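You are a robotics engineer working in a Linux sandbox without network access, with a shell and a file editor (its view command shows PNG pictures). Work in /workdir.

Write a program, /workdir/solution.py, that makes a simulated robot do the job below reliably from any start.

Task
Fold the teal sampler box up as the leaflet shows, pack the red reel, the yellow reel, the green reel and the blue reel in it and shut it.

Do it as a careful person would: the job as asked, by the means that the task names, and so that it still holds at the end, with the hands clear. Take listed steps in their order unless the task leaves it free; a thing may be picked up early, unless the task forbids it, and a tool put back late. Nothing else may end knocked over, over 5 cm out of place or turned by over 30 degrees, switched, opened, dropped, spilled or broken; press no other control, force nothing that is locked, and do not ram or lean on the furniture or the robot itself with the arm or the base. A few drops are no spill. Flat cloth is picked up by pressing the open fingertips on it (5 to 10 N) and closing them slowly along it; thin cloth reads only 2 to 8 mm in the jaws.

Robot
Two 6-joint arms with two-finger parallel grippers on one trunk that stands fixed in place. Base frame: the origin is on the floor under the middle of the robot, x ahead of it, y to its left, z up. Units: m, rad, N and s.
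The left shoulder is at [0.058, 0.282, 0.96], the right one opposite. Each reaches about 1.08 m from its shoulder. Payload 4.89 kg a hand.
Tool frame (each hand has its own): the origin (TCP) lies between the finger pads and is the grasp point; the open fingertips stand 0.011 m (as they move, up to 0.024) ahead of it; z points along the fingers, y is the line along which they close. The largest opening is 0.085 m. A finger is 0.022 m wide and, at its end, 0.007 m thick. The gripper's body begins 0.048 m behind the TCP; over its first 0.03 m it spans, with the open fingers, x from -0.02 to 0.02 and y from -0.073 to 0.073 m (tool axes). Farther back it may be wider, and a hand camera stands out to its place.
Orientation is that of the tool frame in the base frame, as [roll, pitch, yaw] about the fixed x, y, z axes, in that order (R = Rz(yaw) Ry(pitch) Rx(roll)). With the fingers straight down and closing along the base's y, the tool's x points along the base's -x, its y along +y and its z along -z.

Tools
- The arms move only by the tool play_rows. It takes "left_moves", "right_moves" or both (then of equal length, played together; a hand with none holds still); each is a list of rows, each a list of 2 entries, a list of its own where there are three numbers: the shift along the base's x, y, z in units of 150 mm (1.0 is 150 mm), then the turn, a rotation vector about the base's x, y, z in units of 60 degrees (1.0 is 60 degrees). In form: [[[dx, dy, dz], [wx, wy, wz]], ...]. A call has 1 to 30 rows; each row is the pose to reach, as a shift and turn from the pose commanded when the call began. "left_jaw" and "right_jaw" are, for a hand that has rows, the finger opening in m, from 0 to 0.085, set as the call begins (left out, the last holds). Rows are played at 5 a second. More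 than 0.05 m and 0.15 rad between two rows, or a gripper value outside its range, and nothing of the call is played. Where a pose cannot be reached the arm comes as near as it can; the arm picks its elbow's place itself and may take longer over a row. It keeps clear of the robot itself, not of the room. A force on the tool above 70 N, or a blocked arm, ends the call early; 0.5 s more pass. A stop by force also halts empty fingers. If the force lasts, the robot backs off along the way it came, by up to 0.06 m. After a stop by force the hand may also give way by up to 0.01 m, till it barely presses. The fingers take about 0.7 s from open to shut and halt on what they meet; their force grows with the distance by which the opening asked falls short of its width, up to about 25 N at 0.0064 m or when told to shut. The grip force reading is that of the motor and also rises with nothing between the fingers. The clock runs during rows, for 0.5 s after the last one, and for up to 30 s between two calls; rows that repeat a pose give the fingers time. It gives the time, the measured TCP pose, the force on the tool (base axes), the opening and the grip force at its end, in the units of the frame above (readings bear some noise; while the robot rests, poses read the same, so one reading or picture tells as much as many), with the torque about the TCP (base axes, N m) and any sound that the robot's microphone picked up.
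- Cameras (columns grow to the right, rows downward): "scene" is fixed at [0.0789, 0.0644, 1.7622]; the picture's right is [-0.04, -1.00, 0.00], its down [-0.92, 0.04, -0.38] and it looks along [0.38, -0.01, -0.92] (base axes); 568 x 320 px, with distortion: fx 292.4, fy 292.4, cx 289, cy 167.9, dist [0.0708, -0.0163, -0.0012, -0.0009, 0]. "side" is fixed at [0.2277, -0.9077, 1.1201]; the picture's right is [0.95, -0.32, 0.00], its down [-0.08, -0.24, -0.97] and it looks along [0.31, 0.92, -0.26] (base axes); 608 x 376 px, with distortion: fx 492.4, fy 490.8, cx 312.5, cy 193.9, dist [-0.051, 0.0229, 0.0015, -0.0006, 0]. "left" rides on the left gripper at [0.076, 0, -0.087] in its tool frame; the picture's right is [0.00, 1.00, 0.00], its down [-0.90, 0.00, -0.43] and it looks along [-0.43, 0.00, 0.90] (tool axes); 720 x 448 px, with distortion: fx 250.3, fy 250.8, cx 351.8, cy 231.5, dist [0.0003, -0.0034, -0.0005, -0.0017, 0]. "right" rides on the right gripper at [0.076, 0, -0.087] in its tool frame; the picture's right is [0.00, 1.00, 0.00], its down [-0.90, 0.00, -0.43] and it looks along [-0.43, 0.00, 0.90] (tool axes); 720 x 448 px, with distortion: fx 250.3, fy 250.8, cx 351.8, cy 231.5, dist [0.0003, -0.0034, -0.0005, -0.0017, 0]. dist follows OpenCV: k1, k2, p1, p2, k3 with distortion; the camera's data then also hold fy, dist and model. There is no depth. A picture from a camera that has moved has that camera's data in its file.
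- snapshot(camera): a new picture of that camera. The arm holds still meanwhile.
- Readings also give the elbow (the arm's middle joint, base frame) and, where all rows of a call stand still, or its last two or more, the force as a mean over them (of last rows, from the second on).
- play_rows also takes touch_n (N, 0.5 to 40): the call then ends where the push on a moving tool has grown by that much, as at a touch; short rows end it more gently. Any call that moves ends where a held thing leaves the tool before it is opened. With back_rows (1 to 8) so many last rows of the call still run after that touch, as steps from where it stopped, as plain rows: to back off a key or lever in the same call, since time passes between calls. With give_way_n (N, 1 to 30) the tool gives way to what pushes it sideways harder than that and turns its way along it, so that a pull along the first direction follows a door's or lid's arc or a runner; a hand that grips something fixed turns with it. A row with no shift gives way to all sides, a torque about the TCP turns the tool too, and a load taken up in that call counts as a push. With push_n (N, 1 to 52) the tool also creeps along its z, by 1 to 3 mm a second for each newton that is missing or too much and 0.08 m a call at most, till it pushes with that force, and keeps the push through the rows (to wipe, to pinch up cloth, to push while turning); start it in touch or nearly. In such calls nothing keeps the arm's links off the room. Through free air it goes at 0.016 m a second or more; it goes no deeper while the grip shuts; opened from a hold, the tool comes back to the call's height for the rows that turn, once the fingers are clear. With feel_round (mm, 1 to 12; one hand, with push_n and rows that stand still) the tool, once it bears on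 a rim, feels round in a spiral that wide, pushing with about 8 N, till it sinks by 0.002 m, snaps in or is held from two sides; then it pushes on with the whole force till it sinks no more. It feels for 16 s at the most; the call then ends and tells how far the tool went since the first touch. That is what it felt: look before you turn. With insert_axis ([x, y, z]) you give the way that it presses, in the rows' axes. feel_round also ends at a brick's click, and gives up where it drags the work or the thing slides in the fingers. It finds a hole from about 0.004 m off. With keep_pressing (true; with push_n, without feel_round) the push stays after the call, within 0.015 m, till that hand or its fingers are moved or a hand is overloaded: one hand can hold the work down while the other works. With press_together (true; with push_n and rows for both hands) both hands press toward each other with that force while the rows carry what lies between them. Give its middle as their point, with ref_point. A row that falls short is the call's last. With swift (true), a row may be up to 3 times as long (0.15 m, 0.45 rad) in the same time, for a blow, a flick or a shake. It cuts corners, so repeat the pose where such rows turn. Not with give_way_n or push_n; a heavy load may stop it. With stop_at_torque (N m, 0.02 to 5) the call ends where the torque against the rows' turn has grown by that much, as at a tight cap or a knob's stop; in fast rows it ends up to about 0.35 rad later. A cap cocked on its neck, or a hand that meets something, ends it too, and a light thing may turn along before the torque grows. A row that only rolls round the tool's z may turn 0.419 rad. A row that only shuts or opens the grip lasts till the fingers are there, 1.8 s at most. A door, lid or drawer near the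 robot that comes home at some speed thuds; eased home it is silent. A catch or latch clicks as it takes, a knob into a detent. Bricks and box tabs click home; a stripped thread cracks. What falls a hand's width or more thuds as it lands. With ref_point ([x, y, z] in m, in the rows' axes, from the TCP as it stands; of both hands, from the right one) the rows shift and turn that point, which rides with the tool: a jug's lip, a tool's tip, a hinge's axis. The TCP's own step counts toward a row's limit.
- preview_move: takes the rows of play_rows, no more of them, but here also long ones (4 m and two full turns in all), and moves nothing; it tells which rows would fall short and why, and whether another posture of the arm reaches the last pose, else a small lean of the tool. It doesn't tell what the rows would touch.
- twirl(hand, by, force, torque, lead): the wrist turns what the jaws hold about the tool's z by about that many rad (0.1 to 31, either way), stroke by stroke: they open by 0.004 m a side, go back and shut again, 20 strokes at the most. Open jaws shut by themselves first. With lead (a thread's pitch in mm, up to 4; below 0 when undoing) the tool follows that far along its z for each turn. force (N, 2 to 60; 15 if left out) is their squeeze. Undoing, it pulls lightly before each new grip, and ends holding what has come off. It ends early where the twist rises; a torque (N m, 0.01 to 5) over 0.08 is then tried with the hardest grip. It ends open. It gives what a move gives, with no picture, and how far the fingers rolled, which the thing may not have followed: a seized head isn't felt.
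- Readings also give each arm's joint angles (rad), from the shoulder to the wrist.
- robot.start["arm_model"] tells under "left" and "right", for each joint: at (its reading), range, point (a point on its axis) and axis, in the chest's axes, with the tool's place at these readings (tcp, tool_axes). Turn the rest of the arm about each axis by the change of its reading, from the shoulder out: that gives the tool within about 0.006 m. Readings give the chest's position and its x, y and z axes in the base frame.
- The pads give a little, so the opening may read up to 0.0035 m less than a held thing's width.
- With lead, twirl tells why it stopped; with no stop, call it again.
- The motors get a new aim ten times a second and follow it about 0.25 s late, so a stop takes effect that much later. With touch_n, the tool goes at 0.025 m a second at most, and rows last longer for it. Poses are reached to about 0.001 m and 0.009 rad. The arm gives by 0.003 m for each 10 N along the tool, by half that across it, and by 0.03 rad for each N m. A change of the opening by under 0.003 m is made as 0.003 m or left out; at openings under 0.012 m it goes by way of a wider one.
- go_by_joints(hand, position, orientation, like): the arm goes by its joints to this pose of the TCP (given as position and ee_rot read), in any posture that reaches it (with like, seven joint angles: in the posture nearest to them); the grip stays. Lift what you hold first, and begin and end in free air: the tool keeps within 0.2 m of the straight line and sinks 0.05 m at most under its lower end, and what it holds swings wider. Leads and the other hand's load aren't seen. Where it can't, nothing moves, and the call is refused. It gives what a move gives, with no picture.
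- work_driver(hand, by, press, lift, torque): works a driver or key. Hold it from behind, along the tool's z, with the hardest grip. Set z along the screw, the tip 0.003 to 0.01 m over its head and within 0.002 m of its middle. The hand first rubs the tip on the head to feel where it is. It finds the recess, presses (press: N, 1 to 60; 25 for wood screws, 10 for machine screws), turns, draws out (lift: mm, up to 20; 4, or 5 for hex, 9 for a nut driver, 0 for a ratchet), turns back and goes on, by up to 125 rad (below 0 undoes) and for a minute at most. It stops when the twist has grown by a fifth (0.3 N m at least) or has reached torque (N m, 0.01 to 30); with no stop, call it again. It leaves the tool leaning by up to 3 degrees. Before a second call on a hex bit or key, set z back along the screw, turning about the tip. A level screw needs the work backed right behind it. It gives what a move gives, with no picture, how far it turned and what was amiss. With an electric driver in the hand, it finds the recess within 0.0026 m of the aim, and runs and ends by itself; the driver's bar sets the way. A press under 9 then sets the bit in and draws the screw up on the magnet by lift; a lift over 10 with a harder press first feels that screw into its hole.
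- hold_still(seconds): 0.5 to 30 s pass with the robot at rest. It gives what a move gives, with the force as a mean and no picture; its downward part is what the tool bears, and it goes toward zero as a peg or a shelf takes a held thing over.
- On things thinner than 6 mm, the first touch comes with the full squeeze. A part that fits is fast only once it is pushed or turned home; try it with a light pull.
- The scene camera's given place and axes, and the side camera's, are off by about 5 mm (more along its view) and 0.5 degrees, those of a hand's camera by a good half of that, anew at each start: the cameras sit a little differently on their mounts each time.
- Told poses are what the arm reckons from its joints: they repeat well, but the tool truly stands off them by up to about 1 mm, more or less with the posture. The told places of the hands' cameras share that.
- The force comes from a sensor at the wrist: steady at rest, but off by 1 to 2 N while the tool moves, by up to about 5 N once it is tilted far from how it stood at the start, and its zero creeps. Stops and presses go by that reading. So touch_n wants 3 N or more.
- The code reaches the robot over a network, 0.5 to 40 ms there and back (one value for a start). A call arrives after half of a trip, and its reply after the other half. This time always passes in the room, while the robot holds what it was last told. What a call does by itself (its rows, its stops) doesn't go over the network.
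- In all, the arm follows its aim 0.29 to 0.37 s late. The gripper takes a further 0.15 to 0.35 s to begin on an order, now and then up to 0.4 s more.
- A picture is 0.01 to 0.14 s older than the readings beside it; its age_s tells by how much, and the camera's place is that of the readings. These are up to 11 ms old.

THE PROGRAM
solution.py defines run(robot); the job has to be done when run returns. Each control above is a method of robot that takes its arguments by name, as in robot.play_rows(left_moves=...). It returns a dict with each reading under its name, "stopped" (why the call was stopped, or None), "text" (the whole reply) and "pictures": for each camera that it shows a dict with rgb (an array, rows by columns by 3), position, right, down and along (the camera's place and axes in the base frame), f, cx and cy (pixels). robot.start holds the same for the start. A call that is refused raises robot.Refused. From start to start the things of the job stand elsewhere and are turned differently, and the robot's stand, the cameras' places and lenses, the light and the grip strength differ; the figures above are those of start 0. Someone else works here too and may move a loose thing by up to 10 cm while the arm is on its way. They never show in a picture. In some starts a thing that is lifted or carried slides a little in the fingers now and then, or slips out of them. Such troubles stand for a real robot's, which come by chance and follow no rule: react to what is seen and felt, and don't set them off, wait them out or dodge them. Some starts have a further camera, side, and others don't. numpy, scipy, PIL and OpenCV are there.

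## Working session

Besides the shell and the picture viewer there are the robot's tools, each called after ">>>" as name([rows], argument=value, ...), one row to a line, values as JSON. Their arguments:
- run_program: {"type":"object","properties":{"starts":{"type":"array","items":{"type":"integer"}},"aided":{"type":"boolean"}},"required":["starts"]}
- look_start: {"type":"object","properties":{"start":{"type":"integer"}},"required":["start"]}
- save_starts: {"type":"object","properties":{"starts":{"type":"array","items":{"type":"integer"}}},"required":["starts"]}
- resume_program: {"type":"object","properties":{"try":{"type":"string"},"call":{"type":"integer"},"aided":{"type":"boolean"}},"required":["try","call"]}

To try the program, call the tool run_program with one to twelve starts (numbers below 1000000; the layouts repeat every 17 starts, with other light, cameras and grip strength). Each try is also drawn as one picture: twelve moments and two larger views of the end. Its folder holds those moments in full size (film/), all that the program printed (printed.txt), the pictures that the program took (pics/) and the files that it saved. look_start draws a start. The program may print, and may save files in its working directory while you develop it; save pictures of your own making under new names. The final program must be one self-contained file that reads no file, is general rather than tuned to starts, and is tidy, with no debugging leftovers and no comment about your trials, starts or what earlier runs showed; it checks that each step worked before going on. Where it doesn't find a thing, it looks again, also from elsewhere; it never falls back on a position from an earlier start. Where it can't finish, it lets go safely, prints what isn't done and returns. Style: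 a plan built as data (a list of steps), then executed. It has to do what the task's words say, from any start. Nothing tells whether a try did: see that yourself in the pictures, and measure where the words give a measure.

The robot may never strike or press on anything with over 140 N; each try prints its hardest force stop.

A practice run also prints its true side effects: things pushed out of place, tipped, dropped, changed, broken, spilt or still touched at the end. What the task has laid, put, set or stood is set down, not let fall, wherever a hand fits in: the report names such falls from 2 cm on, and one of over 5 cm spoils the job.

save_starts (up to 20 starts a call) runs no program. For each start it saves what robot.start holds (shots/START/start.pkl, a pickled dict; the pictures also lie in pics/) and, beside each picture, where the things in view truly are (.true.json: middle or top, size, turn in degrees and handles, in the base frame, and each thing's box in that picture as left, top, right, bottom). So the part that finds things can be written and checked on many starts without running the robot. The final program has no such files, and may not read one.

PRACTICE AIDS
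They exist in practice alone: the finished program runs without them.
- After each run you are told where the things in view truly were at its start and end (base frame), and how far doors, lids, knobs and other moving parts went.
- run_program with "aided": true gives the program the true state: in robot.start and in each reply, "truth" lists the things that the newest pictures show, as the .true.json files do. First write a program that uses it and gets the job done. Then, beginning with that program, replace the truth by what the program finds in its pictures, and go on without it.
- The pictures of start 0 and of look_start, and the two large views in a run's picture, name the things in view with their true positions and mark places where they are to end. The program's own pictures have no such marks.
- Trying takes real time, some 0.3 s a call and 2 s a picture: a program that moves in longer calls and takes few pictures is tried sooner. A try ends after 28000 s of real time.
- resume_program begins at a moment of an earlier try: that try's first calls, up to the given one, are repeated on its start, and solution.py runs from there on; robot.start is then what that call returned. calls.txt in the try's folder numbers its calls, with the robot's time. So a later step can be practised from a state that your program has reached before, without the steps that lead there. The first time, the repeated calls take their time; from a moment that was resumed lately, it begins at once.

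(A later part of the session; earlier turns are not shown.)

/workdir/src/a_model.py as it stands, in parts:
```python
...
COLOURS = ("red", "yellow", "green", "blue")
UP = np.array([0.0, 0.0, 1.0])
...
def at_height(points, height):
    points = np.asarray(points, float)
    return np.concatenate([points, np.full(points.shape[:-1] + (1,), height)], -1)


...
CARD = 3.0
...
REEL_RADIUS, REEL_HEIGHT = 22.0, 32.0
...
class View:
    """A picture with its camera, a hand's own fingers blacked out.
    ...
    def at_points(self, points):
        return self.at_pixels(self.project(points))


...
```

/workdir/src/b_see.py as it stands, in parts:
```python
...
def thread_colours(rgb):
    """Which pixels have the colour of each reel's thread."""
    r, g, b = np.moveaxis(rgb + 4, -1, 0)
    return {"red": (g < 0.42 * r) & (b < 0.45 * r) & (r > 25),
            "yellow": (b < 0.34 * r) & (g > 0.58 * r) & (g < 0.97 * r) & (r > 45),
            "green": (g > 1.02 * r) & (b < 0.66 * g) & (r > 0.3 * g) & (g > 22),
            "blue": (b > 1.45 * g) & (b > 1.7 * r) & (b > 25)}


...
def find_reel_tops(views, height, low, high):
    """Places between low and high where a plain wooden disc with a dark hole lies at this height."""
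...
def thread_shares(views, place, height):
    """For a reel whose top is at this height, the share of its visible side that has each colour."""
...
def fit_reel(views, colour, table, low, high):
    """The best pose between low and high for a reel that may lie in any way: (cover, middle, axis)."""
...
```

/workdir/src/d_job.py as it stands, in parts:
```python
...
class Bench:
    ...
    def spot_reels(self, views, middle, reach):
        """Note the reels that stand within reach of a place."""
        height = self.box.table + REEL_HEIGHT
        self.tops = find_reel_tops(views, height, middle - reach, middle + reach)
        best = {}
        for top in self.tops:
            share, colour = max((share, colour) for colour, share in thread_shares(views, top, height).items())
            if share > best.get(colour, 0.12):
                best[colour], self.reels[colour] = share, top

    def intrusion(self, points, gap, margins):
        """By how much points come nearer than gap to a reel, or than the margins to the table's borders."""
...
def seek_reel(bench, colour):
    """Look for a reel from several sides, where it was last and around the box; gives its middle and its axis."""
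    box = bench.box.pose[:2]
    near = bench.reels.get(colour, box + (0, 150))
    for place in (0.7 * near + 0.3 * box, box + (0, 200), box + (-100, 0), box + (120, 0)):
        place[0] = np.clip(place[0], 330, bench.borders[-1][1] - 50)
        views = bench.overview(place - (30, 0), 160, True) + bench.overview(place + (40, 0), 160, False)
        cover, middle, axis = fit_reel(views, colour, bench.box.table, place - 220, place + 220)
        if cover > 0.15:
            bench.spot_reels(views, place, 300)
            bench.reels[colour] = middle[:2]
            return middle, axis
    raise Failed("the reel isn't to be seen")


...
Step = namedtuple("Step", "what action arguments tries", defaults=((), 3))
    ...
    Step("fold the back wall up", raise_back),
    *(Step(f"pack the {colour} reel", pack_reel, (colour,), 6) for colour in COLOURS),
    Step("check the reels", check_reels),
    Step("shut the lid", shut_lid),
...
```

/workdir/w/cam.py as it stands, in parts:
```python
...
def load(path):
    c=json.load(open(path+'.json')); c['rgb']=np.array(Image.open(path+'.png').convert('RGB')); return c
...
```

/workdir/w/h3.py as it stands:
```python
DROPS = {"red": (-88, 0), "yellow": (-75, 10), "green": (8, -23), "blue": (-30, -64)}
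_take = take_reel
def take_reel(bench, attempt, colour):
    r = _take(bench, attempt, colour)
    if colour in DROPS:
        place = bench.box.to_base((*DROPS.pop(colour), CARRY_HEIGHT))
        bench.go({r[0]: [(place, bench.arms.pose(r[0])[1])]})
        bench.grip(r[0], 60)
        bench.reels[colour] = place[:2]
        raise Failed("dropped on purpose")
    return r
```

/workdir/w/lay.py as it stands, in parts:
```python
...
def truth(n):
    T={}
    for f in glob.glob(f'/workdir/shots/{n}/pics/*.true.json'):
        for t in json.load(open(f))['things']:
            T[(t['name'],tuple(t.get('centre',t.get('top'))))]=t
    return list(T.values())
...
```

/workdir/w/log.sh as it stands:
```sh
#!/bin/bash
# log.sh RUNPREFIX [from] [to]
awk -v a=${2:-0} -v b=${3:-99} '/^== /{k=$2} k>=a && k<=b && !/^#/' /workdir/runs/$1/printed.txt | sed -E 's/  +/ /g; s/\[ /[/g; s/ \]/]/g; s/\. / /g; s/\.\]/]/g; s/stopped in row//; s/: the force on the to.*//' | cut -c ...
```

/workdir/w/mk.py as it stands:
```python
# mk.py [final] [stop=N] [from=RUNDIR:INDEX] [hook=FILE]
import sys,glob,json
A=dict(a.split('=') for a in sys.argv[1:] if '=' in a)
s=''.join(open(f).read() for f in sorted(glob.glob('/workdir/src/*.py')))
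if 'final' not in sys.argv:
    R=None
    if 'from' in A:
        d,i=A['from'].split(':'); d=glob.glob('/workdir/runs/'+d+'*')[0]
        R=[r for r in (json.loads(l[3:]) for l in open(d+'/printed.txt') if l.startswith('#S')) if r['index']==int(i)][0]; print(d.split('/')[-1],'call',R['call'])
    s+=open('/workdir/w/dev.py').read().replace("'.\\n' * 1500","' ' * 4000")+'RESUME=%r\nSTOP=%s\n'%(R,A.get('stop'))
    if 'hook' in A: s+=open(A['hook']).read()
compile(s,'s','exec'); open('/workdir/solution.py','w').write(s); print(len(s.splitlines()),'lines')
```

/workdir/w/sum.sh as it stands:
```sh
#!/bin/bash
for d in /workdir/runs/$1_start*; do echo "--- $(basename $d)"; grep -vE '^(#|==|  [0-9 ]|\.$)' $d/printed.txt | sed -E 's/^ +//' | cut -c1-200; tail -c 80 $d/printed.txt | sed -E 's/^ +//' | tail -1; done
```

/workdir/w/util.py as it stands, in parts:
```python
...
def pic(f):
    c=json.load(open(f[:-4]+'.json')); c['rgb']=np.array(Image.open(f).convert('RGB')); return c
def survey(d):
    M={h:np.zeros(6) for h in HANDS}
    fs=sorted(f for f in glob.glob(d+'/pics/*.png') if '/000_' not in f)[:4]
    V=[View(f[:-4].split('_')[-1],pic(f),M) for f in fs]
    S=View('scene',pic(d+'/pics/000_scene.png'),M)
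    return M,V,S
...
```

>>> resume_program(try="031_start0", call=148, aided=true)

```text
start 0: the program ran to its end; ended at 502 s after 135 calls; force stops 0; side effects: none; picture: runs/036_start0/film.png
truly, at the start (base frame, m): teal sampler box middle [0.426, -0.114, 0.746], turned -88.0 degrees; red reel middle [0.243, -0.002, 0.761], turned 136.0 degrees; teal sampler box inside top [0.428, -0.114, 0.748], turned -88.0 degrees; yellow reel middle [0.314, 0.057, 0.761], turned -95.0 degrees; green reel middle [0.459, 0.056, 0.761], turned -83.0 degrees; blue reel middle [0.562, 0.034, 0.761], turned -47.0 degrees; show tray leaflet middle [0.803, 0.375, 0.884], turned -90.0 degrees; side rail middle [0.668, 0.26, 0.753], turned -90.0 degrees; side rail middle [0.62, 0.26, 0.753], turned -90.0 degrees; corner post middle [0.57, 0.285, 0.768], turned -90.0 degrees; corner post middle [0.57, 0.235, 0.768], turned -90.0 degrees; corner post middle [0.57, 0.335, 0.768], turned -90.0 degrees; light switch rocker middle [0.886, -0.25, 1.143], turned to 7.0 degrees (shut -7.0, open 7.0); corner post middle [0.57, 0.185, 0.768], turned -90.0 degrees; teal sampler box right lid wing middle [0.615, -0.203, 0.746], turned to 0.0 degrees (shut 90.0, open 0.0); end board middle [0.515, 0.11, 0.765], turned 0.0 degrees
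truly, at the end (base frame, m): teal sampler box middle [0.392, -0.137, 0.746], turned -87.0 degrees; red reel middle [0.372, -0.17, 0.764], turned -67.0 degrees; teal sampler box inside top [0.394, -0.137, 0.748], turned -87.0 degrees; yellow reel middle [0.314, 0.057, 0.761], turned -95.0 degrees; green reel middle [0.459, 0.056, 0.761], turned -83.0 degrees; blue reel middle [0.562, 0.034, 0.761], turned -47.0 degrees; end board middle [0.33, 0.11, 0.765], turned 0.0 degrees; show tray middle [0.391, 0.26, 0.757], turned -90.0 degrees; end board middle [0.515, 0.11, 0.765], turned 0.0 degrees; corner post middle [0.57, 0.185, 0.768], turned -90.0 degrees; corner post middle [0.57, 0.235, 0.768], turned -90.0 degrees; teal sampler box right side middle [0.396, -0.219, 0.769], turned to 88.7 degrees (shut 90.0, open 0.0); corner post middle [0.57, 0.285, 0.768], turned -90.0 degrees; corner post middle [0.57, 0.335, 0.768], turned -90.0 degrees; teal sampler box left side middle [0.388, -0.055, 0.769], turned to 88.7 degrees (shut 90.0, open 0.0); teal sampler box right back ear middle [0.464, -0.19, 0.769], turned to 86.1 degrees (shut 90.0, open 0.0)
truly, parts that move: light switch rocker turns from -7 (shut) to 7 (open) degrees: 7 at the start, 7 to 7 on the way, 7 at the end; teal sampler box right lid wing turns from 90 (shut) to 0 (open) degrees: 0 at the start, 0 to 89.6 on the way, 89.6 at the end; teal sampler box left side turns from 90 (shut) to 0 (open) degrees: 88.7 at the start, 88.7 to 88.7 on the way, 88.7 at the end; teal sampler box right side turns from 90 (shut) to 0 (open) degrees: 88.7 at the start, 88.7 to 88.7 on the way, 88.7 at the end; teal sampler box wall top turns from 90 (shut) to 0 (open) degrees: 79.1 at the start, 79.1 to 79.1 on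 the way, 79.1 at the end; teal sampler box inner wall turns from 90 (shut) to 0 (open) degrees: 99.8 at the start, 99.8 to 99.8 on the way, 99.8 at the end; teal sampler box front wall turns from 90 (shut) to 0 (open) degrees: 89.5 at the start, 89.5 to 89.5 on the way, 89.5 at the end; teal sampler box right back ear turns from 90 (shut) to 0 (open) degrees: 86.2 at the start, 86.1 to 86.2 on the way, 86.1 at the end
                                                                                                                                                                                                                                                                                                                                                                                                                                                                                                                                                                                                                                                                                                                                                                                                                                                                                                                                                                                                                                                                                                                                                                                                                                                                                                                                                                                                                                                                                                                                                                                                                                                                                                                                                                                                                                                                                                                                                                                                                                                         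                                                                                                                                                                                                                                                                                                                                                                                                                                                                                                      FAILED 13 pack the yellow reel 502.3
```

```bash
cd /workdir; bash w/sum.sh 036; W=150 bash w/log.sh 036_start0 12 17 | grep -vE 'hover|reels| fit' | cut -c1-140
```

```text
--- 036_start0
pack the red reel: dropped on purpose
pack the red reel: the reel doesn't stand in its place
pack the yellow reel: the reel isn't in the fingers
pack the yellow reel: the reel isn't in the fingers
pack the yellow reel: the reel isn't in the fingers
pack the yellow reel: the reel isn't in the fingers
pack the yellow reel: the reel isn't in the fingers
pack the yellow reel: the reel isn't in the fingers
FAILED 13 pack the yellow reel 502.3
== 12 pack the red reel call 149 t 287.7
 150 take_reel:1066 l[-141 -141.7 80.3] F[0.3 -0.3 0.3] o58.0 r[229.9 -30.6 124.8] F[-0.4 -0.1 -0.2] B=(562,34,761,0) G=(459,56,761,0) R=(24
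 top [244.7 -3.9 760.8] [244.6 -3.3 760.8]
 152 take_reel:1074 l[-141.8 -142.2 39.6] F[-0.3 0.1 0.7] o58.0 
 153 touch:593 l[-140.9 -141.6 9] F[0.5 -0.3 0.8] o58.0 
 154 grip:597 l[-141.1 -141.5 8.8] F[0.4 0 -0.1] o43.7 
 155 take_reel:1079 l[-141.3 -141.3 80] F[-0.4 0 -1.1] o43.7 R=(244,-2,832,0) 
 156 take_reel:1318 l[-87.6 0.8 79.6] F[-0 -0.5 -0] o43.7 R=(389,-49,832,0) l=7.4 
 157 grip:597 l[-87.8 1.9 80.1] F[-0 -0.7 0.4] o60.1 R=(388,-32,767,90) 
pack the red reel: dropped on purpose
 seek red 0.54 [389.7 -30.6 764.9] [-0.03, 0.98, 0.22] (388, -32, 767, 90)
 167 take_reel:1066 l[-106.4 2.4 80.4] F[-0.2 0.3 0.1] o58.0 r[229.9 -30.2 159.9] F[-0.8 0.4 0.1] lfe=89.6 
 168 take_reel:1074 l[-103 1.8 53.5] F[-0.2 0 0.5] o58.0 
 169 touch:593 l[-103.4 2.4 8.9] F[-0.3 -0.2 0.6] o58.0 
 170 grip:597 l[-103.5 2.3 8.6] F[-0.3 -0.3 -0.1] o43.7 R=(390,-33,767,90) 
 171 take_reel:1079 l[-106.8 2.3 79.8] F[0.2 0 -0.9] o43.3 R=(390,-29,837,88) 
 172 pack_reel:1098 l[33.2 -22.3 80.1] F[-0.3 0.8 0.6] o43.3 R=(382,-171,832,31) 
 173 touch:593 l[33 -22.3 20.7] F[-0.4 0.9 1.4] o43.3 R=(382,-171,773,31)  15 (left hand)
 174 grip:597 l[33 -22.4 21.1] F[-0.3 1.2 1.8] o54.0 R=(394,-171,764,0) 
 175 rise:604 l[32.6 -22.8 79.8] F[-0.6 1 0.6] o54.0 
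 top [371.2 -171.1 763.8] None
pack the red reel: the reel doesn't stand in its place
 seek red 0.14 [389.4 -167.5 760.8] [0.22, -0.19, 0.96] (394, -171, 764, 0)
 seek red 0.21 [394.3 -170.3 766.7] [-0.02, 0.09, 1.0] (394, -171, 764, 0)
 192 take_reel:1066 l[33.8 -0.2 80.6] F[0.1 0.1 0.2] o58.0 r[229.5 -30.3 160.3] F[-1.1 0.5 -0.3] 
 top [394.3 -170.3 766.7] [394.3 -171 766.7]
 194 take_reel:1074 l[34 0.1 45.9] F[-0.1 -0.1 0.3] o58.0 
 195 touch:593 l[34.4 -0.2 14.8] F[0.1 -0.1 -0] o58.0 
 196 grip:597 l[34.2 -0.3 14.9] F[-0.3 0.4 -0.5] o43.7 
 197 take_reel:1079 l[33.2 -0.5 80.3] F[-0.1 0.3 -0.9] o43.7 R=(394,-170,829,0) 
 198 pack_reel:1098 l[33.4 -23.3 80] F[0 0.9 -0.8] o43.7 R=(371,-170,829,0) 
 199 touch:593 l[32.9 -23 14.9] F[-0.1 -0.1 0.4] o43.7 R=(372,-170,764,0)  18 (left hand)
 200 grip:597 l[32.8 -23 14.9] F[-0.4 0.3 1.1] o54.0 
 201 rise:604 l[32.4 -23.2 79.8] F[-0.5 0.6 -0.7] o54.0 
 top [371.3 -170.9 763.8] [372.1 -170.6 763.8]
== 13 pack the yellow reel call 202 t 372.1
 203 take_reel:1066 l[-363.2 168.3 79.6] F[-0.2 0.5 -0.4] o58.0 r[229.6 -29.8 160.2] F[-0.3 -0.2 -0.2] 
 top [544.4 233.3 760.8] [556.4 246.1 760.8]
 205 take_reel:1074 l[-375.4 180.9 40.3] F[0.1 0 0.5] o58.0 
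 206 touch:593 l[-375.5 180.7 34.7] F[0.3 0.9 1.5] o58.4  3 (left hand)
 207 grip:597 l[-375.6 180.6 34.9] F[-0.3 0.2 0.3] o58.4 
 208 take_reel:1079 l[-362.6 20 79.9] F[-0.3 0.7 -0.2] o58.0 
pack the yellow reel: the reel isn't in the fingers
 seek yellow 0.23 [472.4 182.3 775.2] [-0.02, 1.0, 0.09] (314, 57, 761, 0)
 218 take_reel:1066 l[-315.3 93.5 80.3] F[-0.3 0.1 -0.1] o58.0 r[230.1 -30.2 159.6] F[-0.3 0.1 0.1] 
 219 take_reel:1074 l[-311.8 93 64.1] F[-0.2 -0.5 0.8] o57.5 
 220 touch:593 l[-311.7 93.8 19] F[-0.4 -0.1 0.6] o57.5 
 221 grip:597 l[-311.5 93.8 18.5] F[-0.5 -0.7 -0.3] o19.5 
 222 grip:597 l[-311.9 94 18.7] F[-0.2 -0.7 0.3] o57.5 
 223 take_reel:1079 l[-315.4 19.6 79.9] F[-0.4 -0 -0.4] o57.5 
pack the yellow reel: the reel isn't in the fingers
 seek yellow 0.23 [472.8 186.3 769.9] [0.71, 0.33, 0.63] (314, 57, 761, 0)
 233 take_reel:1066 l[-319.4 93.4 79.4] F[-0.3 0.7 0.6] o58.0 r[230 -30.1 160.3] F[0.1 0.2 -0.7] 
 234 take_reel:1074 l[-317.3 87.9 59.7] F[-0.7 0.7 0.1] o58.0 
 235 touch:593 l[-317.4 88.6 17.9] F[-0.4 0.2 1.7] o58.0  9 (left hand)
 236 grip:597 l[-317.1 88.5 17.9] F[-0.5 0.4 0.7] o19.9 
 237 grip:597 l[-316.5 88 17.9] F[-0.7 1 3.1] o58.0 
 238 take_reel:1079 l[-319.3 19.7 80.3] F[-0.7 0.8 0.7] o58.0 
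pack the yellow reel: the reel isn't in the fingers
 seek yellow 0.21 [467.5 173.6 781] [-0.02, -0.96, 0.27] (314, 57, 761, 0)
 248 take_reel:1066 l[-308.8 86.7 80] F[0.7 1.4 0.4] o58.4 r[229.9 -30.4 159.6] F[0.3 -0.5 -0.4] 
 249 take_reel:1074 l[-314.4 87.4 71.5] F[0.4 0.5 1] o58.4 
 250 touch:593 l[-313.7 87.4 26] F[0.7 0.8 0.4] o58.4 
 251 grip:597 l[-313.3 87.2 25.9] F[0.2 0.9 0.1] o20.4 
 252 grip:597 l[-312.8 87.5 26.1] F[0.7 1 1] o58.4 
 253 take_reel:1079 l[-308.5 18.9 80] F[0.7 1.6 0.3] o58.4 
pack the yellow reel: the reel isn't in the fingers
 seek yellow 0.20 [467.7 172.8 781.8] [0.09, -0.96, 0.28] (314, 57, 761, 0)
 263 take_reel:1066 l[-307.4 86.9 79.4] F[0.8 1.3 -0.3] o58.4 r[229 -30 159.7] F[-1.1 1.3 -0.2] 
 264 take_reel:1074 l[-312.5 86.2 71] F[0.8 1.1 0.5] o58.4 
 265 touch:593 l[-312.5 87.2 25.9] F[0.1 0.7 0.5] o58.4 
 266 grip:597 l[-312.8 86.8 25.6] F[0.4 1.1 -0.4] o20.4 
 267 grip:597 l[-313.4 86.2 24.9] F[1.2 1.1 -0.2] o58.4 
 268 take_reel:1079 l[-307.4 19 79] F[0.4 1.2 0.2] o58.4 
pack the yellow reel: the reel isn't in the fingers
 seek yellow 0.21 [441.1 175 813.7] [-0.34, -0.92, 0.2] (314, 57, 761, 0)
 278 take_reel:1066 l[-311.5 62 103.9] F[0.3 0.6 0] o58.0 r[230 -30.2 159.5] F[-0.4 -0.5 0.4] 
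 279 take_reel:1074 l[-308.7 60.7 101.9] F[-0 0.1 0.3] o58.0 
 280 touch:593 l[-308.8 61 56.8] F[-0 0 0.5] o58.0 
 281 grip:597 l[-308.7 61.6 56.6] F[0.1 -0.7 -0.2] o19.9 
 282 grip:597 l[-308.5 61.9 56.1] F[0.1 0 0.2] o58.0 
 283 take_reel:1079 l[-311.1 20.8 103.5] F[0.5 0.2 -0.3] o58.0 
pack the yellow reel: the reel isn't in the fingers
 FAILED 13 pack the yellow reel 502.3
```

```bash
cd /workdir && cat w/util.py; ls runs/036_start0/pics | grep png | tr '\n' ' '; cat > w/t8.py <<'EOF'
exec(open('/workdir/w/util.py').read())
import sys,glob
from PIL import Image
ims=[]
for f in sys.argv[1:]:
    im=np.array(Image.open(f).convert('RGB')); m=thread_colours(cv2.GaussianBlur(im.astype(np.float32),(0,0),0.6))
    o=(im*0.5).astype(np.uint8)
    for c,k in dict(red=(255,0,0),yellow=(255,255,0),green=(0,255,0),blue=(0,80,255)).items(): o[m[c]]=k
    ims.append(np.hstack([im[::-1,::-1],o[::-1,::-1]]))
Image.fromarray(np.vstack(ims)).save('/workdir/w/a.png')
EOF
```

```text
import sys,glob,json,os,time,pickle,numpy as np
sys.path[:0]=['/workdir/w']
from PIL import Image
from lay import truth,D
exec(''.join(open(f).read() for f in sorted(glob.glob('/workdir/src/*.py'))))
np.set_printoptions(precision=2,suppress=True,linewidth=200)
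def pic(f):
    c=json.load(open(f[:-4]+'.json')); c['rgb']=np.array(Image.open(f).convert('RGB')); return c
def survey(d):
    M={h:np.zeros(6) for h in HANDS}
    fs=sorted(f for f in glob.glob(d+'/pics/*.png') if '/000_' not in f)[:4]
    V=[View(f[:-4].split('_')[-1],pic(f),M) for f in fs]
    S=View('scene',pic(d+'/pics/000_scene.png'),M)
    return M,V,S
FLAT=[n for n in PANELS if len(CUTS[n][0])]
184_right.png 187_left.png 196_left.png 197_right.png 199_left.png 200_right.png 202_left.png 203_right.png 214_left.png 216_left.png 217_right.png 220_left.png 221_right.png 223_left.png 224_right.png 226_left.png 227_right.png 229_left.png 230_right.png 233_left.png 242_left.png 245_left.png 251_left.png 252_right.png 254_left.png 255_right.png 257_left.png 258_right.png 267_left.png 268_right.png 270_left.png 271_right.png 273_left.png 274_right.png 283_left.png 284_right.png 286_left.png 287_right.png 289_left.png 290_right.png 299_left.png 300_right.png 302_left.png 303_right.png 305_left.png 306_right.png 315_left.png 316_right.png 318_left.png 319_right.png 321_left.png 322_right.png 
```

```bash
cd /workdir && P=runs/036_start0/pics; python3 w/t8.py $P/226_left.png $P/230_right.png $P/223_left.png
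```

```text
(no output)
```

View /workdir/w/a.png

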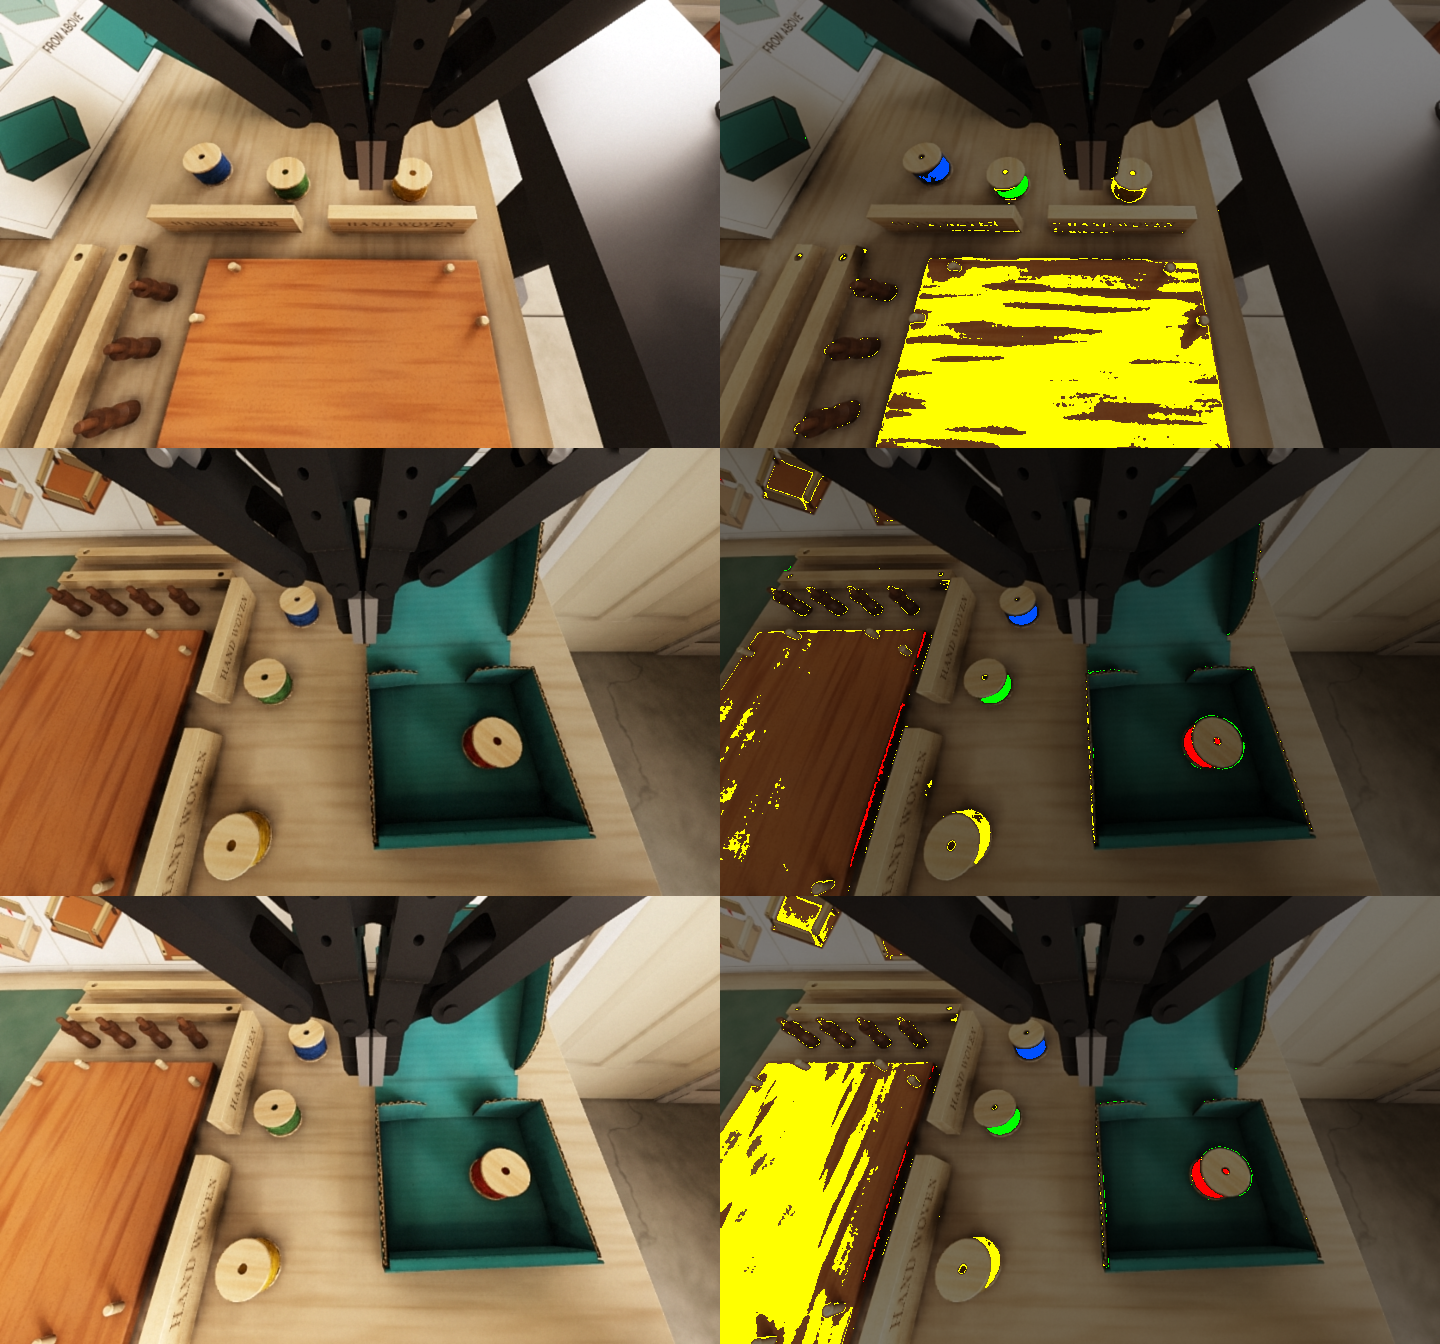

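```bash
cd /workdir && cat w/lay.py | head -30; ls shots | tr '\n' ' '; python3 - <<'EOF'
import json,glob
f=glob.glob('/workdir/shots/0/pics/*scene*.true.json')+glob.glob('/workdir/shots/0/*scene*.true.json'); print(f)
t=json.load(open(f[0])); t=t['things'] if isinstance(t,dict) else t
print([ (x['name']) for x in t if not x['name'].startswith('teal')])
EOF
```

```text
import json,glob,numpy as np,cv2
from PIL import Image
def truth(n):
    T={}
    for f in glob.glob(f'/workdir/shots/{n}/pics/*.true.json'):
        for t in json.load(open(f))['things']:
            T[(t['name'],tuple(t.get('centre',t.get('top'))))]=t
    return list(T.values())
half=[(0,-165),(28,-165),(28,-168),(60,-168),(60,-165),(75.5,-165),(78.5,-123),(82,-116.8),(82,-71),(84,-71),(84,-126),(114,-126),(124.5,-107),(124.5,-68.5),(126.5,-68.5),(126.5,68.5),(124.5,68.5),(124.5,101),(114,120),(84,120),(84,71),(81.5,71),(81.5,116.8),(77,117),(77,121),(89,126),(100,136),(113,162),(113,230),(77,241),(77,250),(71,250),(60,286),(0,286)]
OUT=np.array(half+[(-u,v) for u,v in half[::-1]],float)
D=[(0,0),(15,15),(15,10),(0,15),(0,0),(0,10),(10,5),(0,0),(0,5),(15,15),(15,15),(5,5),(0,5),(5,5),(0,-5),(10,0),(5,5)]
if __name__=='__main__':
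    tiles=[]
    for n in range(17):
        T=truth(n); im=np.full((400,330,3),255,np.uint8)
        px=lambda p:np.round(np.stack([(0.3-np.asarray(p)[...,1])*450,(0.98-np.asarray(p)[...,0])*450],-1)).astype(np.int32)
        def rect(c,s,yaw):
            a=np.radians(yaw); R=np.array([[np.cos(a),-np.sin(a)],[np.sin(a),np.cos(a)]]); return np.array(c[:2])+np.array([[1,1],[1,-1],[-1,-1],[-1,1]])*np.array(s[:2])/2@R.T
        lf=[t for t in T if t['name']=='sampler box leaflet']; 
        d=np.array(D[n])/100
        cv2.polylines(im,[px(rect(np.array([0.808,-0.083])+d,[.17,.42],0))],1,(0,0,0),2)
        cv2.fillPoly(im,[px(np.array([[.205,-.31],[.89,-.31],[.89,1],[.205,1]])+d)],(235,220,190))
        cv2.fillPoly(im,[px(np.array([[0,-1],[.17,-1],[.17,1],[0,1]]))],(60,60,60))
        for t in T:
            nm=t['name']
            if nm=='teal sampler box':
                a=np.radians(t['yaw']); R=np.array([[np.cos(a),-np.sin(a)],[np.sin(a),np.cos(a)]]); cv2.fillPoly(im,[px(np.array(t['centre'][:2])+OUT/1000@R.T)],(0,130,120)); b=t
            elif 'reel' in nm: cv2.circle(im,tuple(map(int,px(np.array(t['centre'][:2])))),10,dict(r=(220,0,0),y=(220,200,0),g=(0,160,0),b=(0,0,220))[nm[0]],-1)
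            elif 'size' in t and 'centre' in t and 'teal' not in nm: cv2.polylines(im,[px(rect(t['centre'],t['size'],t['yaw']))],1,(90,60,20),1)
        cv2.putText(im,'%d  %d'%(n,b['yaw']),(5,20),0,0.7,(0,0,0),2); im[:,-1]=0; tiles.append(im); print(n,d.round(3),b['centre'],b['yaw'],sorted({t['name'] for t in T if 'teal' not in t['name'] and 'reel' not in t['name']}) if n<2 else '')
0 1 10 11 12 13 14 15 16 2 3 4 5 6 7 8 9 ['/workdir/shots/0/pics/000_scene.true.json']
['red reel', 'yellow reel', 'green reel', 'blue reel', 'show tray leaflet', 'side rail', 'side rail', 'corner post', 'corner post', 'corner post', 'light switch rocker', 'corner post', 'end board']
```

```bash
cd /workdir && cat > w/t9.py <<'EOF'
exec(open('/workdir/w/util.py').read())
data={k:[] for k in COLOURS+('tray','post','top')}
for d in sorted(glob.glob('runs/028_*')+glob.glob('runs/029_*')+glob.glob('runs/034_*')+glob.glob('runs/036_*')):
    n=int(d.split('start')[1]); T=truth(n%17)
    fs=sorted(f for f in glob.glob(d+'/pics/*.png') if '/000_' not in f and f.endswith(('left.png','right.png')))[:26]
    for f in fs:
        v=View(f[:-4].split('_')[-1],pic(f),{})
        for t in T:
            nm=t['name']; 
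            if 'centre' not in t: continue
            c=np.array(t['centre'])*1000; to=v.place-c; sl=np.hypot(*to[:2])/np.linalg.norm(to)
            if nm.endswith(' reel') and sl>0.35 and to[1]<0.9*to[2] and np.linalg.norm(to)<380:
                a=np.arctan2(to[1],to[0])+np.linspace(-.5,.5,5); rim=c[:2]+20*np.stack([np.cos(a),np.sin(a)],-1)
                col=v.at_points(np.stack([at_height(rim,c[2]+h) for h in (-4,-2,0)])).reshape(-1,3); k=nm.split()[0]
                tp=v.at_points((c+[[[12,0,16],[-12,0,16],[0,12,16],[0,-12,16]]])).reshape(-1,3)
                if tp.max(-1).min()<80: continue
                data['top'].append([*np.median(tp,0),n])
            elif nm=='show tray': col=v.at_points(c+np.array([[[0,-50,0],[30,-40,0],[60,-50,0]]])).reshape(-1,3); k='tray'
            elif nm=='corner post': col=v.at_points(c+np.array([[[0,0,0],[0,0,8],[0,0,-8]]])).reshape(-1,3); k='post'
            else: continue
            if col.max(-1).min()>0: data[k].append([*np.median(col,0),n])
im=np.full((800,1200,3),255,np.uint8)
K=dict(red=(255,0,0),yellow=(220,190,0),green=(0,170,0),blue=(0,0,255),tray=(255,0,255),post=(0,0,0),top=(150,150,150))
for x in np.arange(0,1.3,.1):
    cv2.line(im,(int(x*500),0),(int(x*500),800),(225,225,225)); cv2.putText(im,'%.1f'%x,(int(x*500),795),0,.4,(0,0,0))
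    cv2.line(im,(0,int(800-x*800)),(1200,int(800-x*800)),(225,225,225)); cv2.putText(im,'%.1f'%x,(0,int(800-x*800)),0,.4,(0,0,0))
for k,v in data.items():
    for r,g,b,n in np.array(v)+4:
        cv2.circle(im,(int(min(g/r,1.25)*500),int(800-b/g*800)),2,K[k],-1)
        if k not in('green','blue'): cv2.circle(im,(int(680+r*2),int(800-b/g*800)),2,K[k],-1)
    print(k,len(v))
Image.fromarray(im).save('w/a.png'); pickle.dump(data,open('w/cols.pkl','wb'))
EOF
python3 w/t9.py
```

```text
red 77
yellow 73
green 48
blue 64
tray 6
post 104
top 263
```

View /workdir/w/a.png

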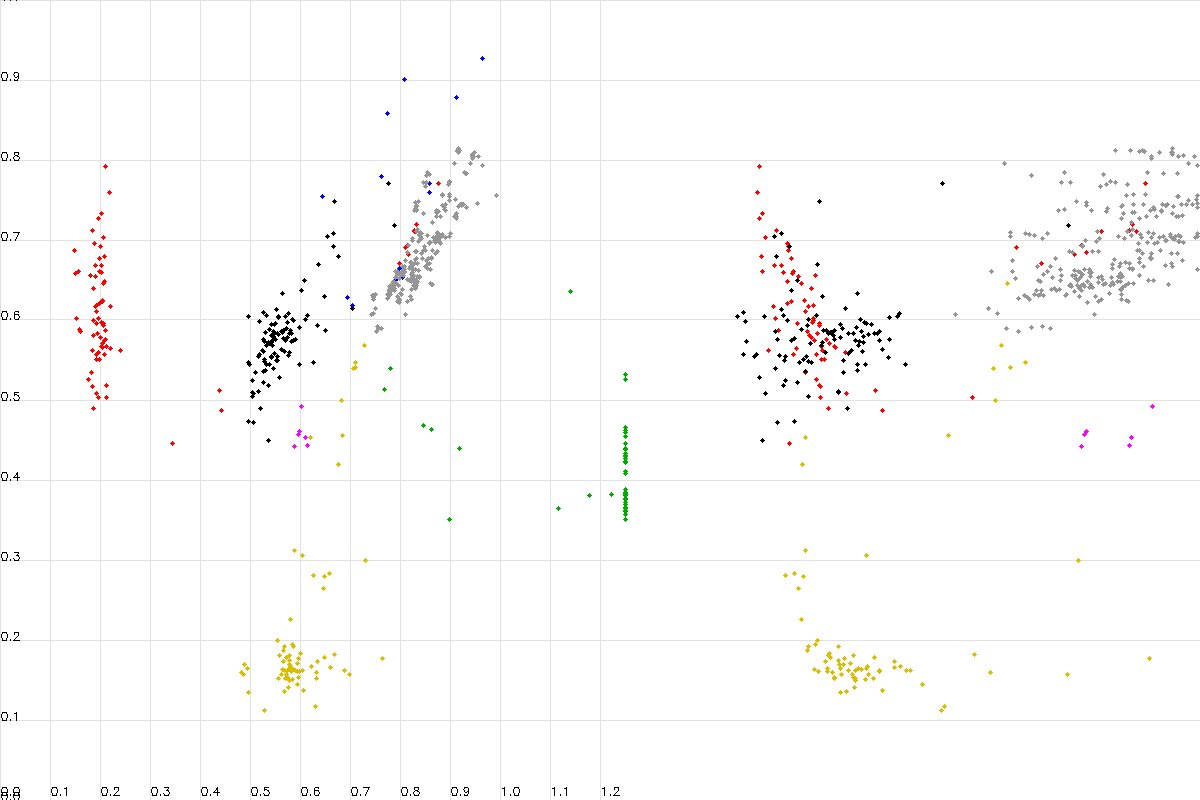

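```bash
cd /workdir && cat > w/ed.py <<'EOF'
def rep(f,a,b):
    import glob
    p=glob.glob('/workdir/src/'+f+'*')[0] if len(f)==1 else f
    s=open(p).read(); assert s.count(a)==1,(s.count(a),a); open(p,'w').write(s.replace(a,b))
EOF
python3 - <<'EOF'
exec(open('/workdir/w/ed.py').read())
rep('b','''(g < 0.42 * r) & (b < 0.45 * r) & (r > 25)''','''(g < 0.34 * r) & (b < 0.34 * r) & (r > 25)''')
rep('b','''(b < 0.34 * r) & (g > 0.58 * r) & (g < 0.97 * r) & (r > 45)''','''(b < 0.32 * g) & (g > 0.4 * r) & (g < 0.97 * r) & (r > 40)''')
rep('b','''(g > 1.02 * r)''','''(g > 1.1 * r)''')
rep('d','pack_reel, (colour,), 6)','pack_reel, (colour,), 8)')
rep('d','Step("check the reels", check_reels)','Step("check the reels", check_reels, (), 5)')
EOF
cat > w/t10.py <<'EOF'
exec(open('/workdir/w/util.py').read())
for d in sorted(glob.glob('runs/029_*')+glob.glob('runs/034_*')):
    n=int(d.split('start')[1]); T={t['name'].split()[0]:np.array(t['centre'])*1000 for t in truth(n%17) if t['name'].endswith(' reel')}
    M,V,S=survey(d); St=[json.loads(l[3:]) for l in open(d+'/printed.txt') if l.startswith('#S')][0]; M.update({h:np.array(m) for h,m in St['mounts'].items()})
    mid=np.array(St['pose'][:2]); o=[]
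    for top in find_reel_tops(V,777,mid-380,mid+380):
        sh,c=max((s,c) for c,s in thread_shares(V,top,777).items()); e=np.linalg.norm(T[c][:2]-top); o.append('%s%.2f/%.0f'%(c[0],sh,e))
    t0=time.time(); f=[]
    for c in COLOURS:
        cov,m,a=fit_reel(V,c,745,mid+(-220,-100),mid+(220,340)); f.append('%s%.2f/%.0f/%.2f'%(c[0],cov,np.linalg.norm(m-T[c]),a[2]))
    print(n,*o,'|',*f,'%.1fs'%(time.time()-t0))
EOF
python3 w/t10.py; python3 w/mk.py from=031_start0:12 hook=w/h3.py
```

```text
0 r0.96/2 y0.79/2 g0.57/2 y0.00/264 b0.50/1 | r0.06/3/1.00 y0.11/2/1.00 g0.05/76/0.25 b0.06/7/0.97 5.4s
13 y0.00/263 r0.72/1 y0.55/1 g0.56/1 b0.52/2 y0.00/286 | r0.04/3/0.97 y0.08/61/0.92 g0.08/8/0.99 b0.07/9/0.96 5.2s
7 r0.96/2 y0.95/1 g0.52/1 b0.21/1 y0.00/245 y0.00/471 y0.00/477 y0.00/490 y0.00/679 g0.03/502 y0.00/557 | r0.16/4/0.99 y0.22/3/1.00 g0.04/3/0.99 b0.01/81/0.69 7.0s
12 y0.00/666 r0.91/1 y0.69/1 g0.86/0 b0.77/1 | r0.11/6/0.99 y0.12/4/0.99 g0.18/4/0.99 b0.21/6/0.97 5.5s
13 y0.00/263 r0.73/1 y0.72/1 g0.58/1 b0.53/2 y0.00/285 | r0.04/6/0.97 y0.08/63/0.90 g0.09/3/0.98 b0.07/5/0.96 6.8s
14 r0.96/1 y0.78/1 b0.41/1 y0.00/220 y0.00/251 g0.68/0 y0.00/352 | r0.06/2/0.99 y0.16/3/0.99 g0.12/2/0.97 b0.03/103/0.37 5.3s
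15 y0.00/328 r0.82/2 y0.78/2 g0.63/1 y0.00/250 b0.28/1 | r0.07/1/0.97 y0.11/3/1.00 g0.12/3/0.99 b0.00/81/1.00 5.5s
7 r0.96/2 y0.96/1 g0.52/1 b0.17/1 y0.00/245 y0.00/471 y0.00/477 y0.00/490 y0.00/679 g0.03/501 y0.00/557 | r0.17/3/0.99 y0.23/3/1.00 g0.04/4/1.00 b0.01/93/0.68 5.0s
9 r0.96/1 y0.79/0 g0.89/1 b0.69/1 y0.00/234 | r0.07/3/1.00 y0.17/3/0.99 g0.12/5/0.99 b0.12/5/0.95 5.1s
031_start0 call 148
1322 lines
```

```bash
cd /workdir && python3 - <<'EOF'
exec(open('/workdir/w/ed.py').read())
rep('d','''        """Note the reels that stand within reach of a place."""''','''        """Note the reels that stand within reach of a place; gives the colours made out."""''')
rep('d','''                best[colour], self.reels[colour] = share, top
''','''                best[colour], self.reels[colour] = share, top
        return set(best)
''')
rep('d','''        if cover > 0.15:
            bench.spot_reels(views, place, 300)
            bench.reels[colour] = middle[:2]
''','''        if colour in bench.spot_reels(views, place, 300) and cover < 0.25:
            return at_height(bench.reels[colour], bench.box.table + (CARD + REEL_HEIGHT) / 2), UP
        if cover > 0.1:
            bench.reels[colour] = middle[:2]
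''')
EOF
python3 w/mk.py from=031_start0:12 hook=w/h3.py
```

```text
031_start0 call 148
1324 lines
```

>>> resume_program(try="031_start0", call=148, aided=true)

```text
start 0: the program ran to its end; ended at 637 s after 214 calls; force stops 0; side effects: none; picture: runs/037_start0/film.png
truly, at the start (base frame, m): teal sampler box middle [0.426, -0.114, 0.746], turned -88.0 degrees; red reel middle [0.243, -0.002, 0.761], turned 136.0 degrees; teal sampler box inside top [0.428, -0.114, 0.748], turned -88.0 degrees; yellow reel middle [0.314, 0.057, 0.761], turned -95.0 degrees; green reel middle [0.459, 0.056, 0.761], turned -83.0 degrees; blue reel middle [0.562, 0.034, 0.761], turned -47.0 degrees; show tray leaflet middle [0.803, 0.375, 0.884], turned -90.0 degrees; side rail middle [0.668, 0.26, 0.753], turned -90.0 degrees; side rail middle [0.62, 0.26, 0.753], turned -90.0 degrees; corner post middle [0.57, 0.285, 0.768], turned -90.0 degrees; corner post middle [0.57, 0.235, 0.768], turned -90.0 degrees; corner post middle [0.57, 0.335, 0.768], turned -90.0 degrees; light switch rocker middle [0.886, -0.25, 1.143], turned to 7.0 degrees (shut -7.0, open 7.0); corner post middle [0.57, 0.185, 0.768], turned -90.0 degrees; teal sampler box right lid wing middle [0.615, -0.203, 0.746], turned to 0.0 degrees (shut 90.0, open 0.0); end board middle [0.515, 0.11, 0.765], turned 0.0 degrees
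truly, at the end (base frame, m): teal sampler box middle [0.391, -0.14, 0.746], turned -85.0 degrees; red reel middle [0.369, -0.174, 0.764], turned -85.0 degrees; teal sampler box inside top [0.392, -0.14, 0.748], turned -85.0 degrees; yellow reel middle [0.425, -0.171, 0.764], turned -144.0 degrees; green reel middle [0.363, -0.11, 0.764], turned 117.0 degrees; teal sampler box right lid wing middle [0.401, -0.217, 0.775], turned to 89.5 degrees (shut 90.0, open 0.0); teal sampler box left lid wing middle [0.389, -0.064, 0.775], turned to 91.9 degrees (shut 90.0, open 0.0); teal sampler box left back ear middle [0.454, -0.079, 0.769], turned to 89.5 degrees (shut 90.0, open 0.0); teal sampler box right side middle [0.397, -0.222, 0.769], turned to 89.1 degrees (shut 90.0, open 0.0); teal sampler box left side middle [0.384, -0.059, 0.769], turned to 89.1 degrees (shut 90.0, open 0.0); teal sampler box right back ear middle [0.463, -0.191, 0.769], turned to 89.5 degrees (shut 90.0, open 0.0); teal sampler box lid middle [0.398, -0.14, 0.792], turned to 92.7 degrees (shut 90.0, open 0.0); teal sampler box back wall middle [0.463, -0.134, 0.769], turned to 87.2 degrees (shut 90.0, open 0.0); teal sampler box wall top middle [0.322, -0.146, 0.792], turned to 78.9 degrees (shut 90.0, open 0.0); teal sampler box left front ear middle [0.318, -0.093, 0.769], turned to 89.6 degrees (shut 90.0, open 0.0); teal sampler box lid flap middle [0.33, -0.145, 0.774], turned to 86.8 degrees (shut 90.0, open 0.0)
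truly, parts that move: light switch rocker turns from -7 (shut) to 7 (open) degrees: 7 at the start, 7 to 7 on the way, 7 at the end; teal sampler box right lid wing turns from 90 (shut) to 0 (open) degrees: 0 at the start, 0 to 89.6 on the way, 89.5 at the end; teal sampler box left side turns from 90 (shut) to 0 (open) degrees: 88.7 at the start, 88.6 to 89.1 on the way, 89.1 at the end; teal sampler box right side turns from 90 (shut) to 0 (open) degrees: 88.7 at the start, 88.7 to 89.1 on the way, 89.1 at the end; teal sampler box wall top turns from 90 (shut) to 0 (open) degrees: 79.1 at the start, 78.9 to 79.1 on the way, 78.9 at the end; teal sampler box inner wall turns from 90 (shut) to 0 (open) degrees: 99.8 at the start, 99.8 to 100 on the way, 100 at the end; teal sampler box front wall turns from 90 (shut) to 0 (open) degrees: 89.5 at the start, 89.5 to 90.5 on the way, 89.5 at the end; teal sampler box right back ear turns from 90 (shut) to 0 (open) degrees: 86.2 at the start, 83 to 90.4 on the way, 89.5 at the end
                                                                                                                                                                                                                                                                                                                                                                                                                                                                                                                                                                                                                                                                                                                                                                                                                                                                                                                                                                                                                                                                                                                                                                                                                                                                                                                                                                                                          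                                                                                                                                                                                                                                                                                                                                                                                                                                                                                                                                                                                                                                                                                                                                                                                                                                                                                                                                                                                                                                                                                                                                                                               DONE 636.9
```

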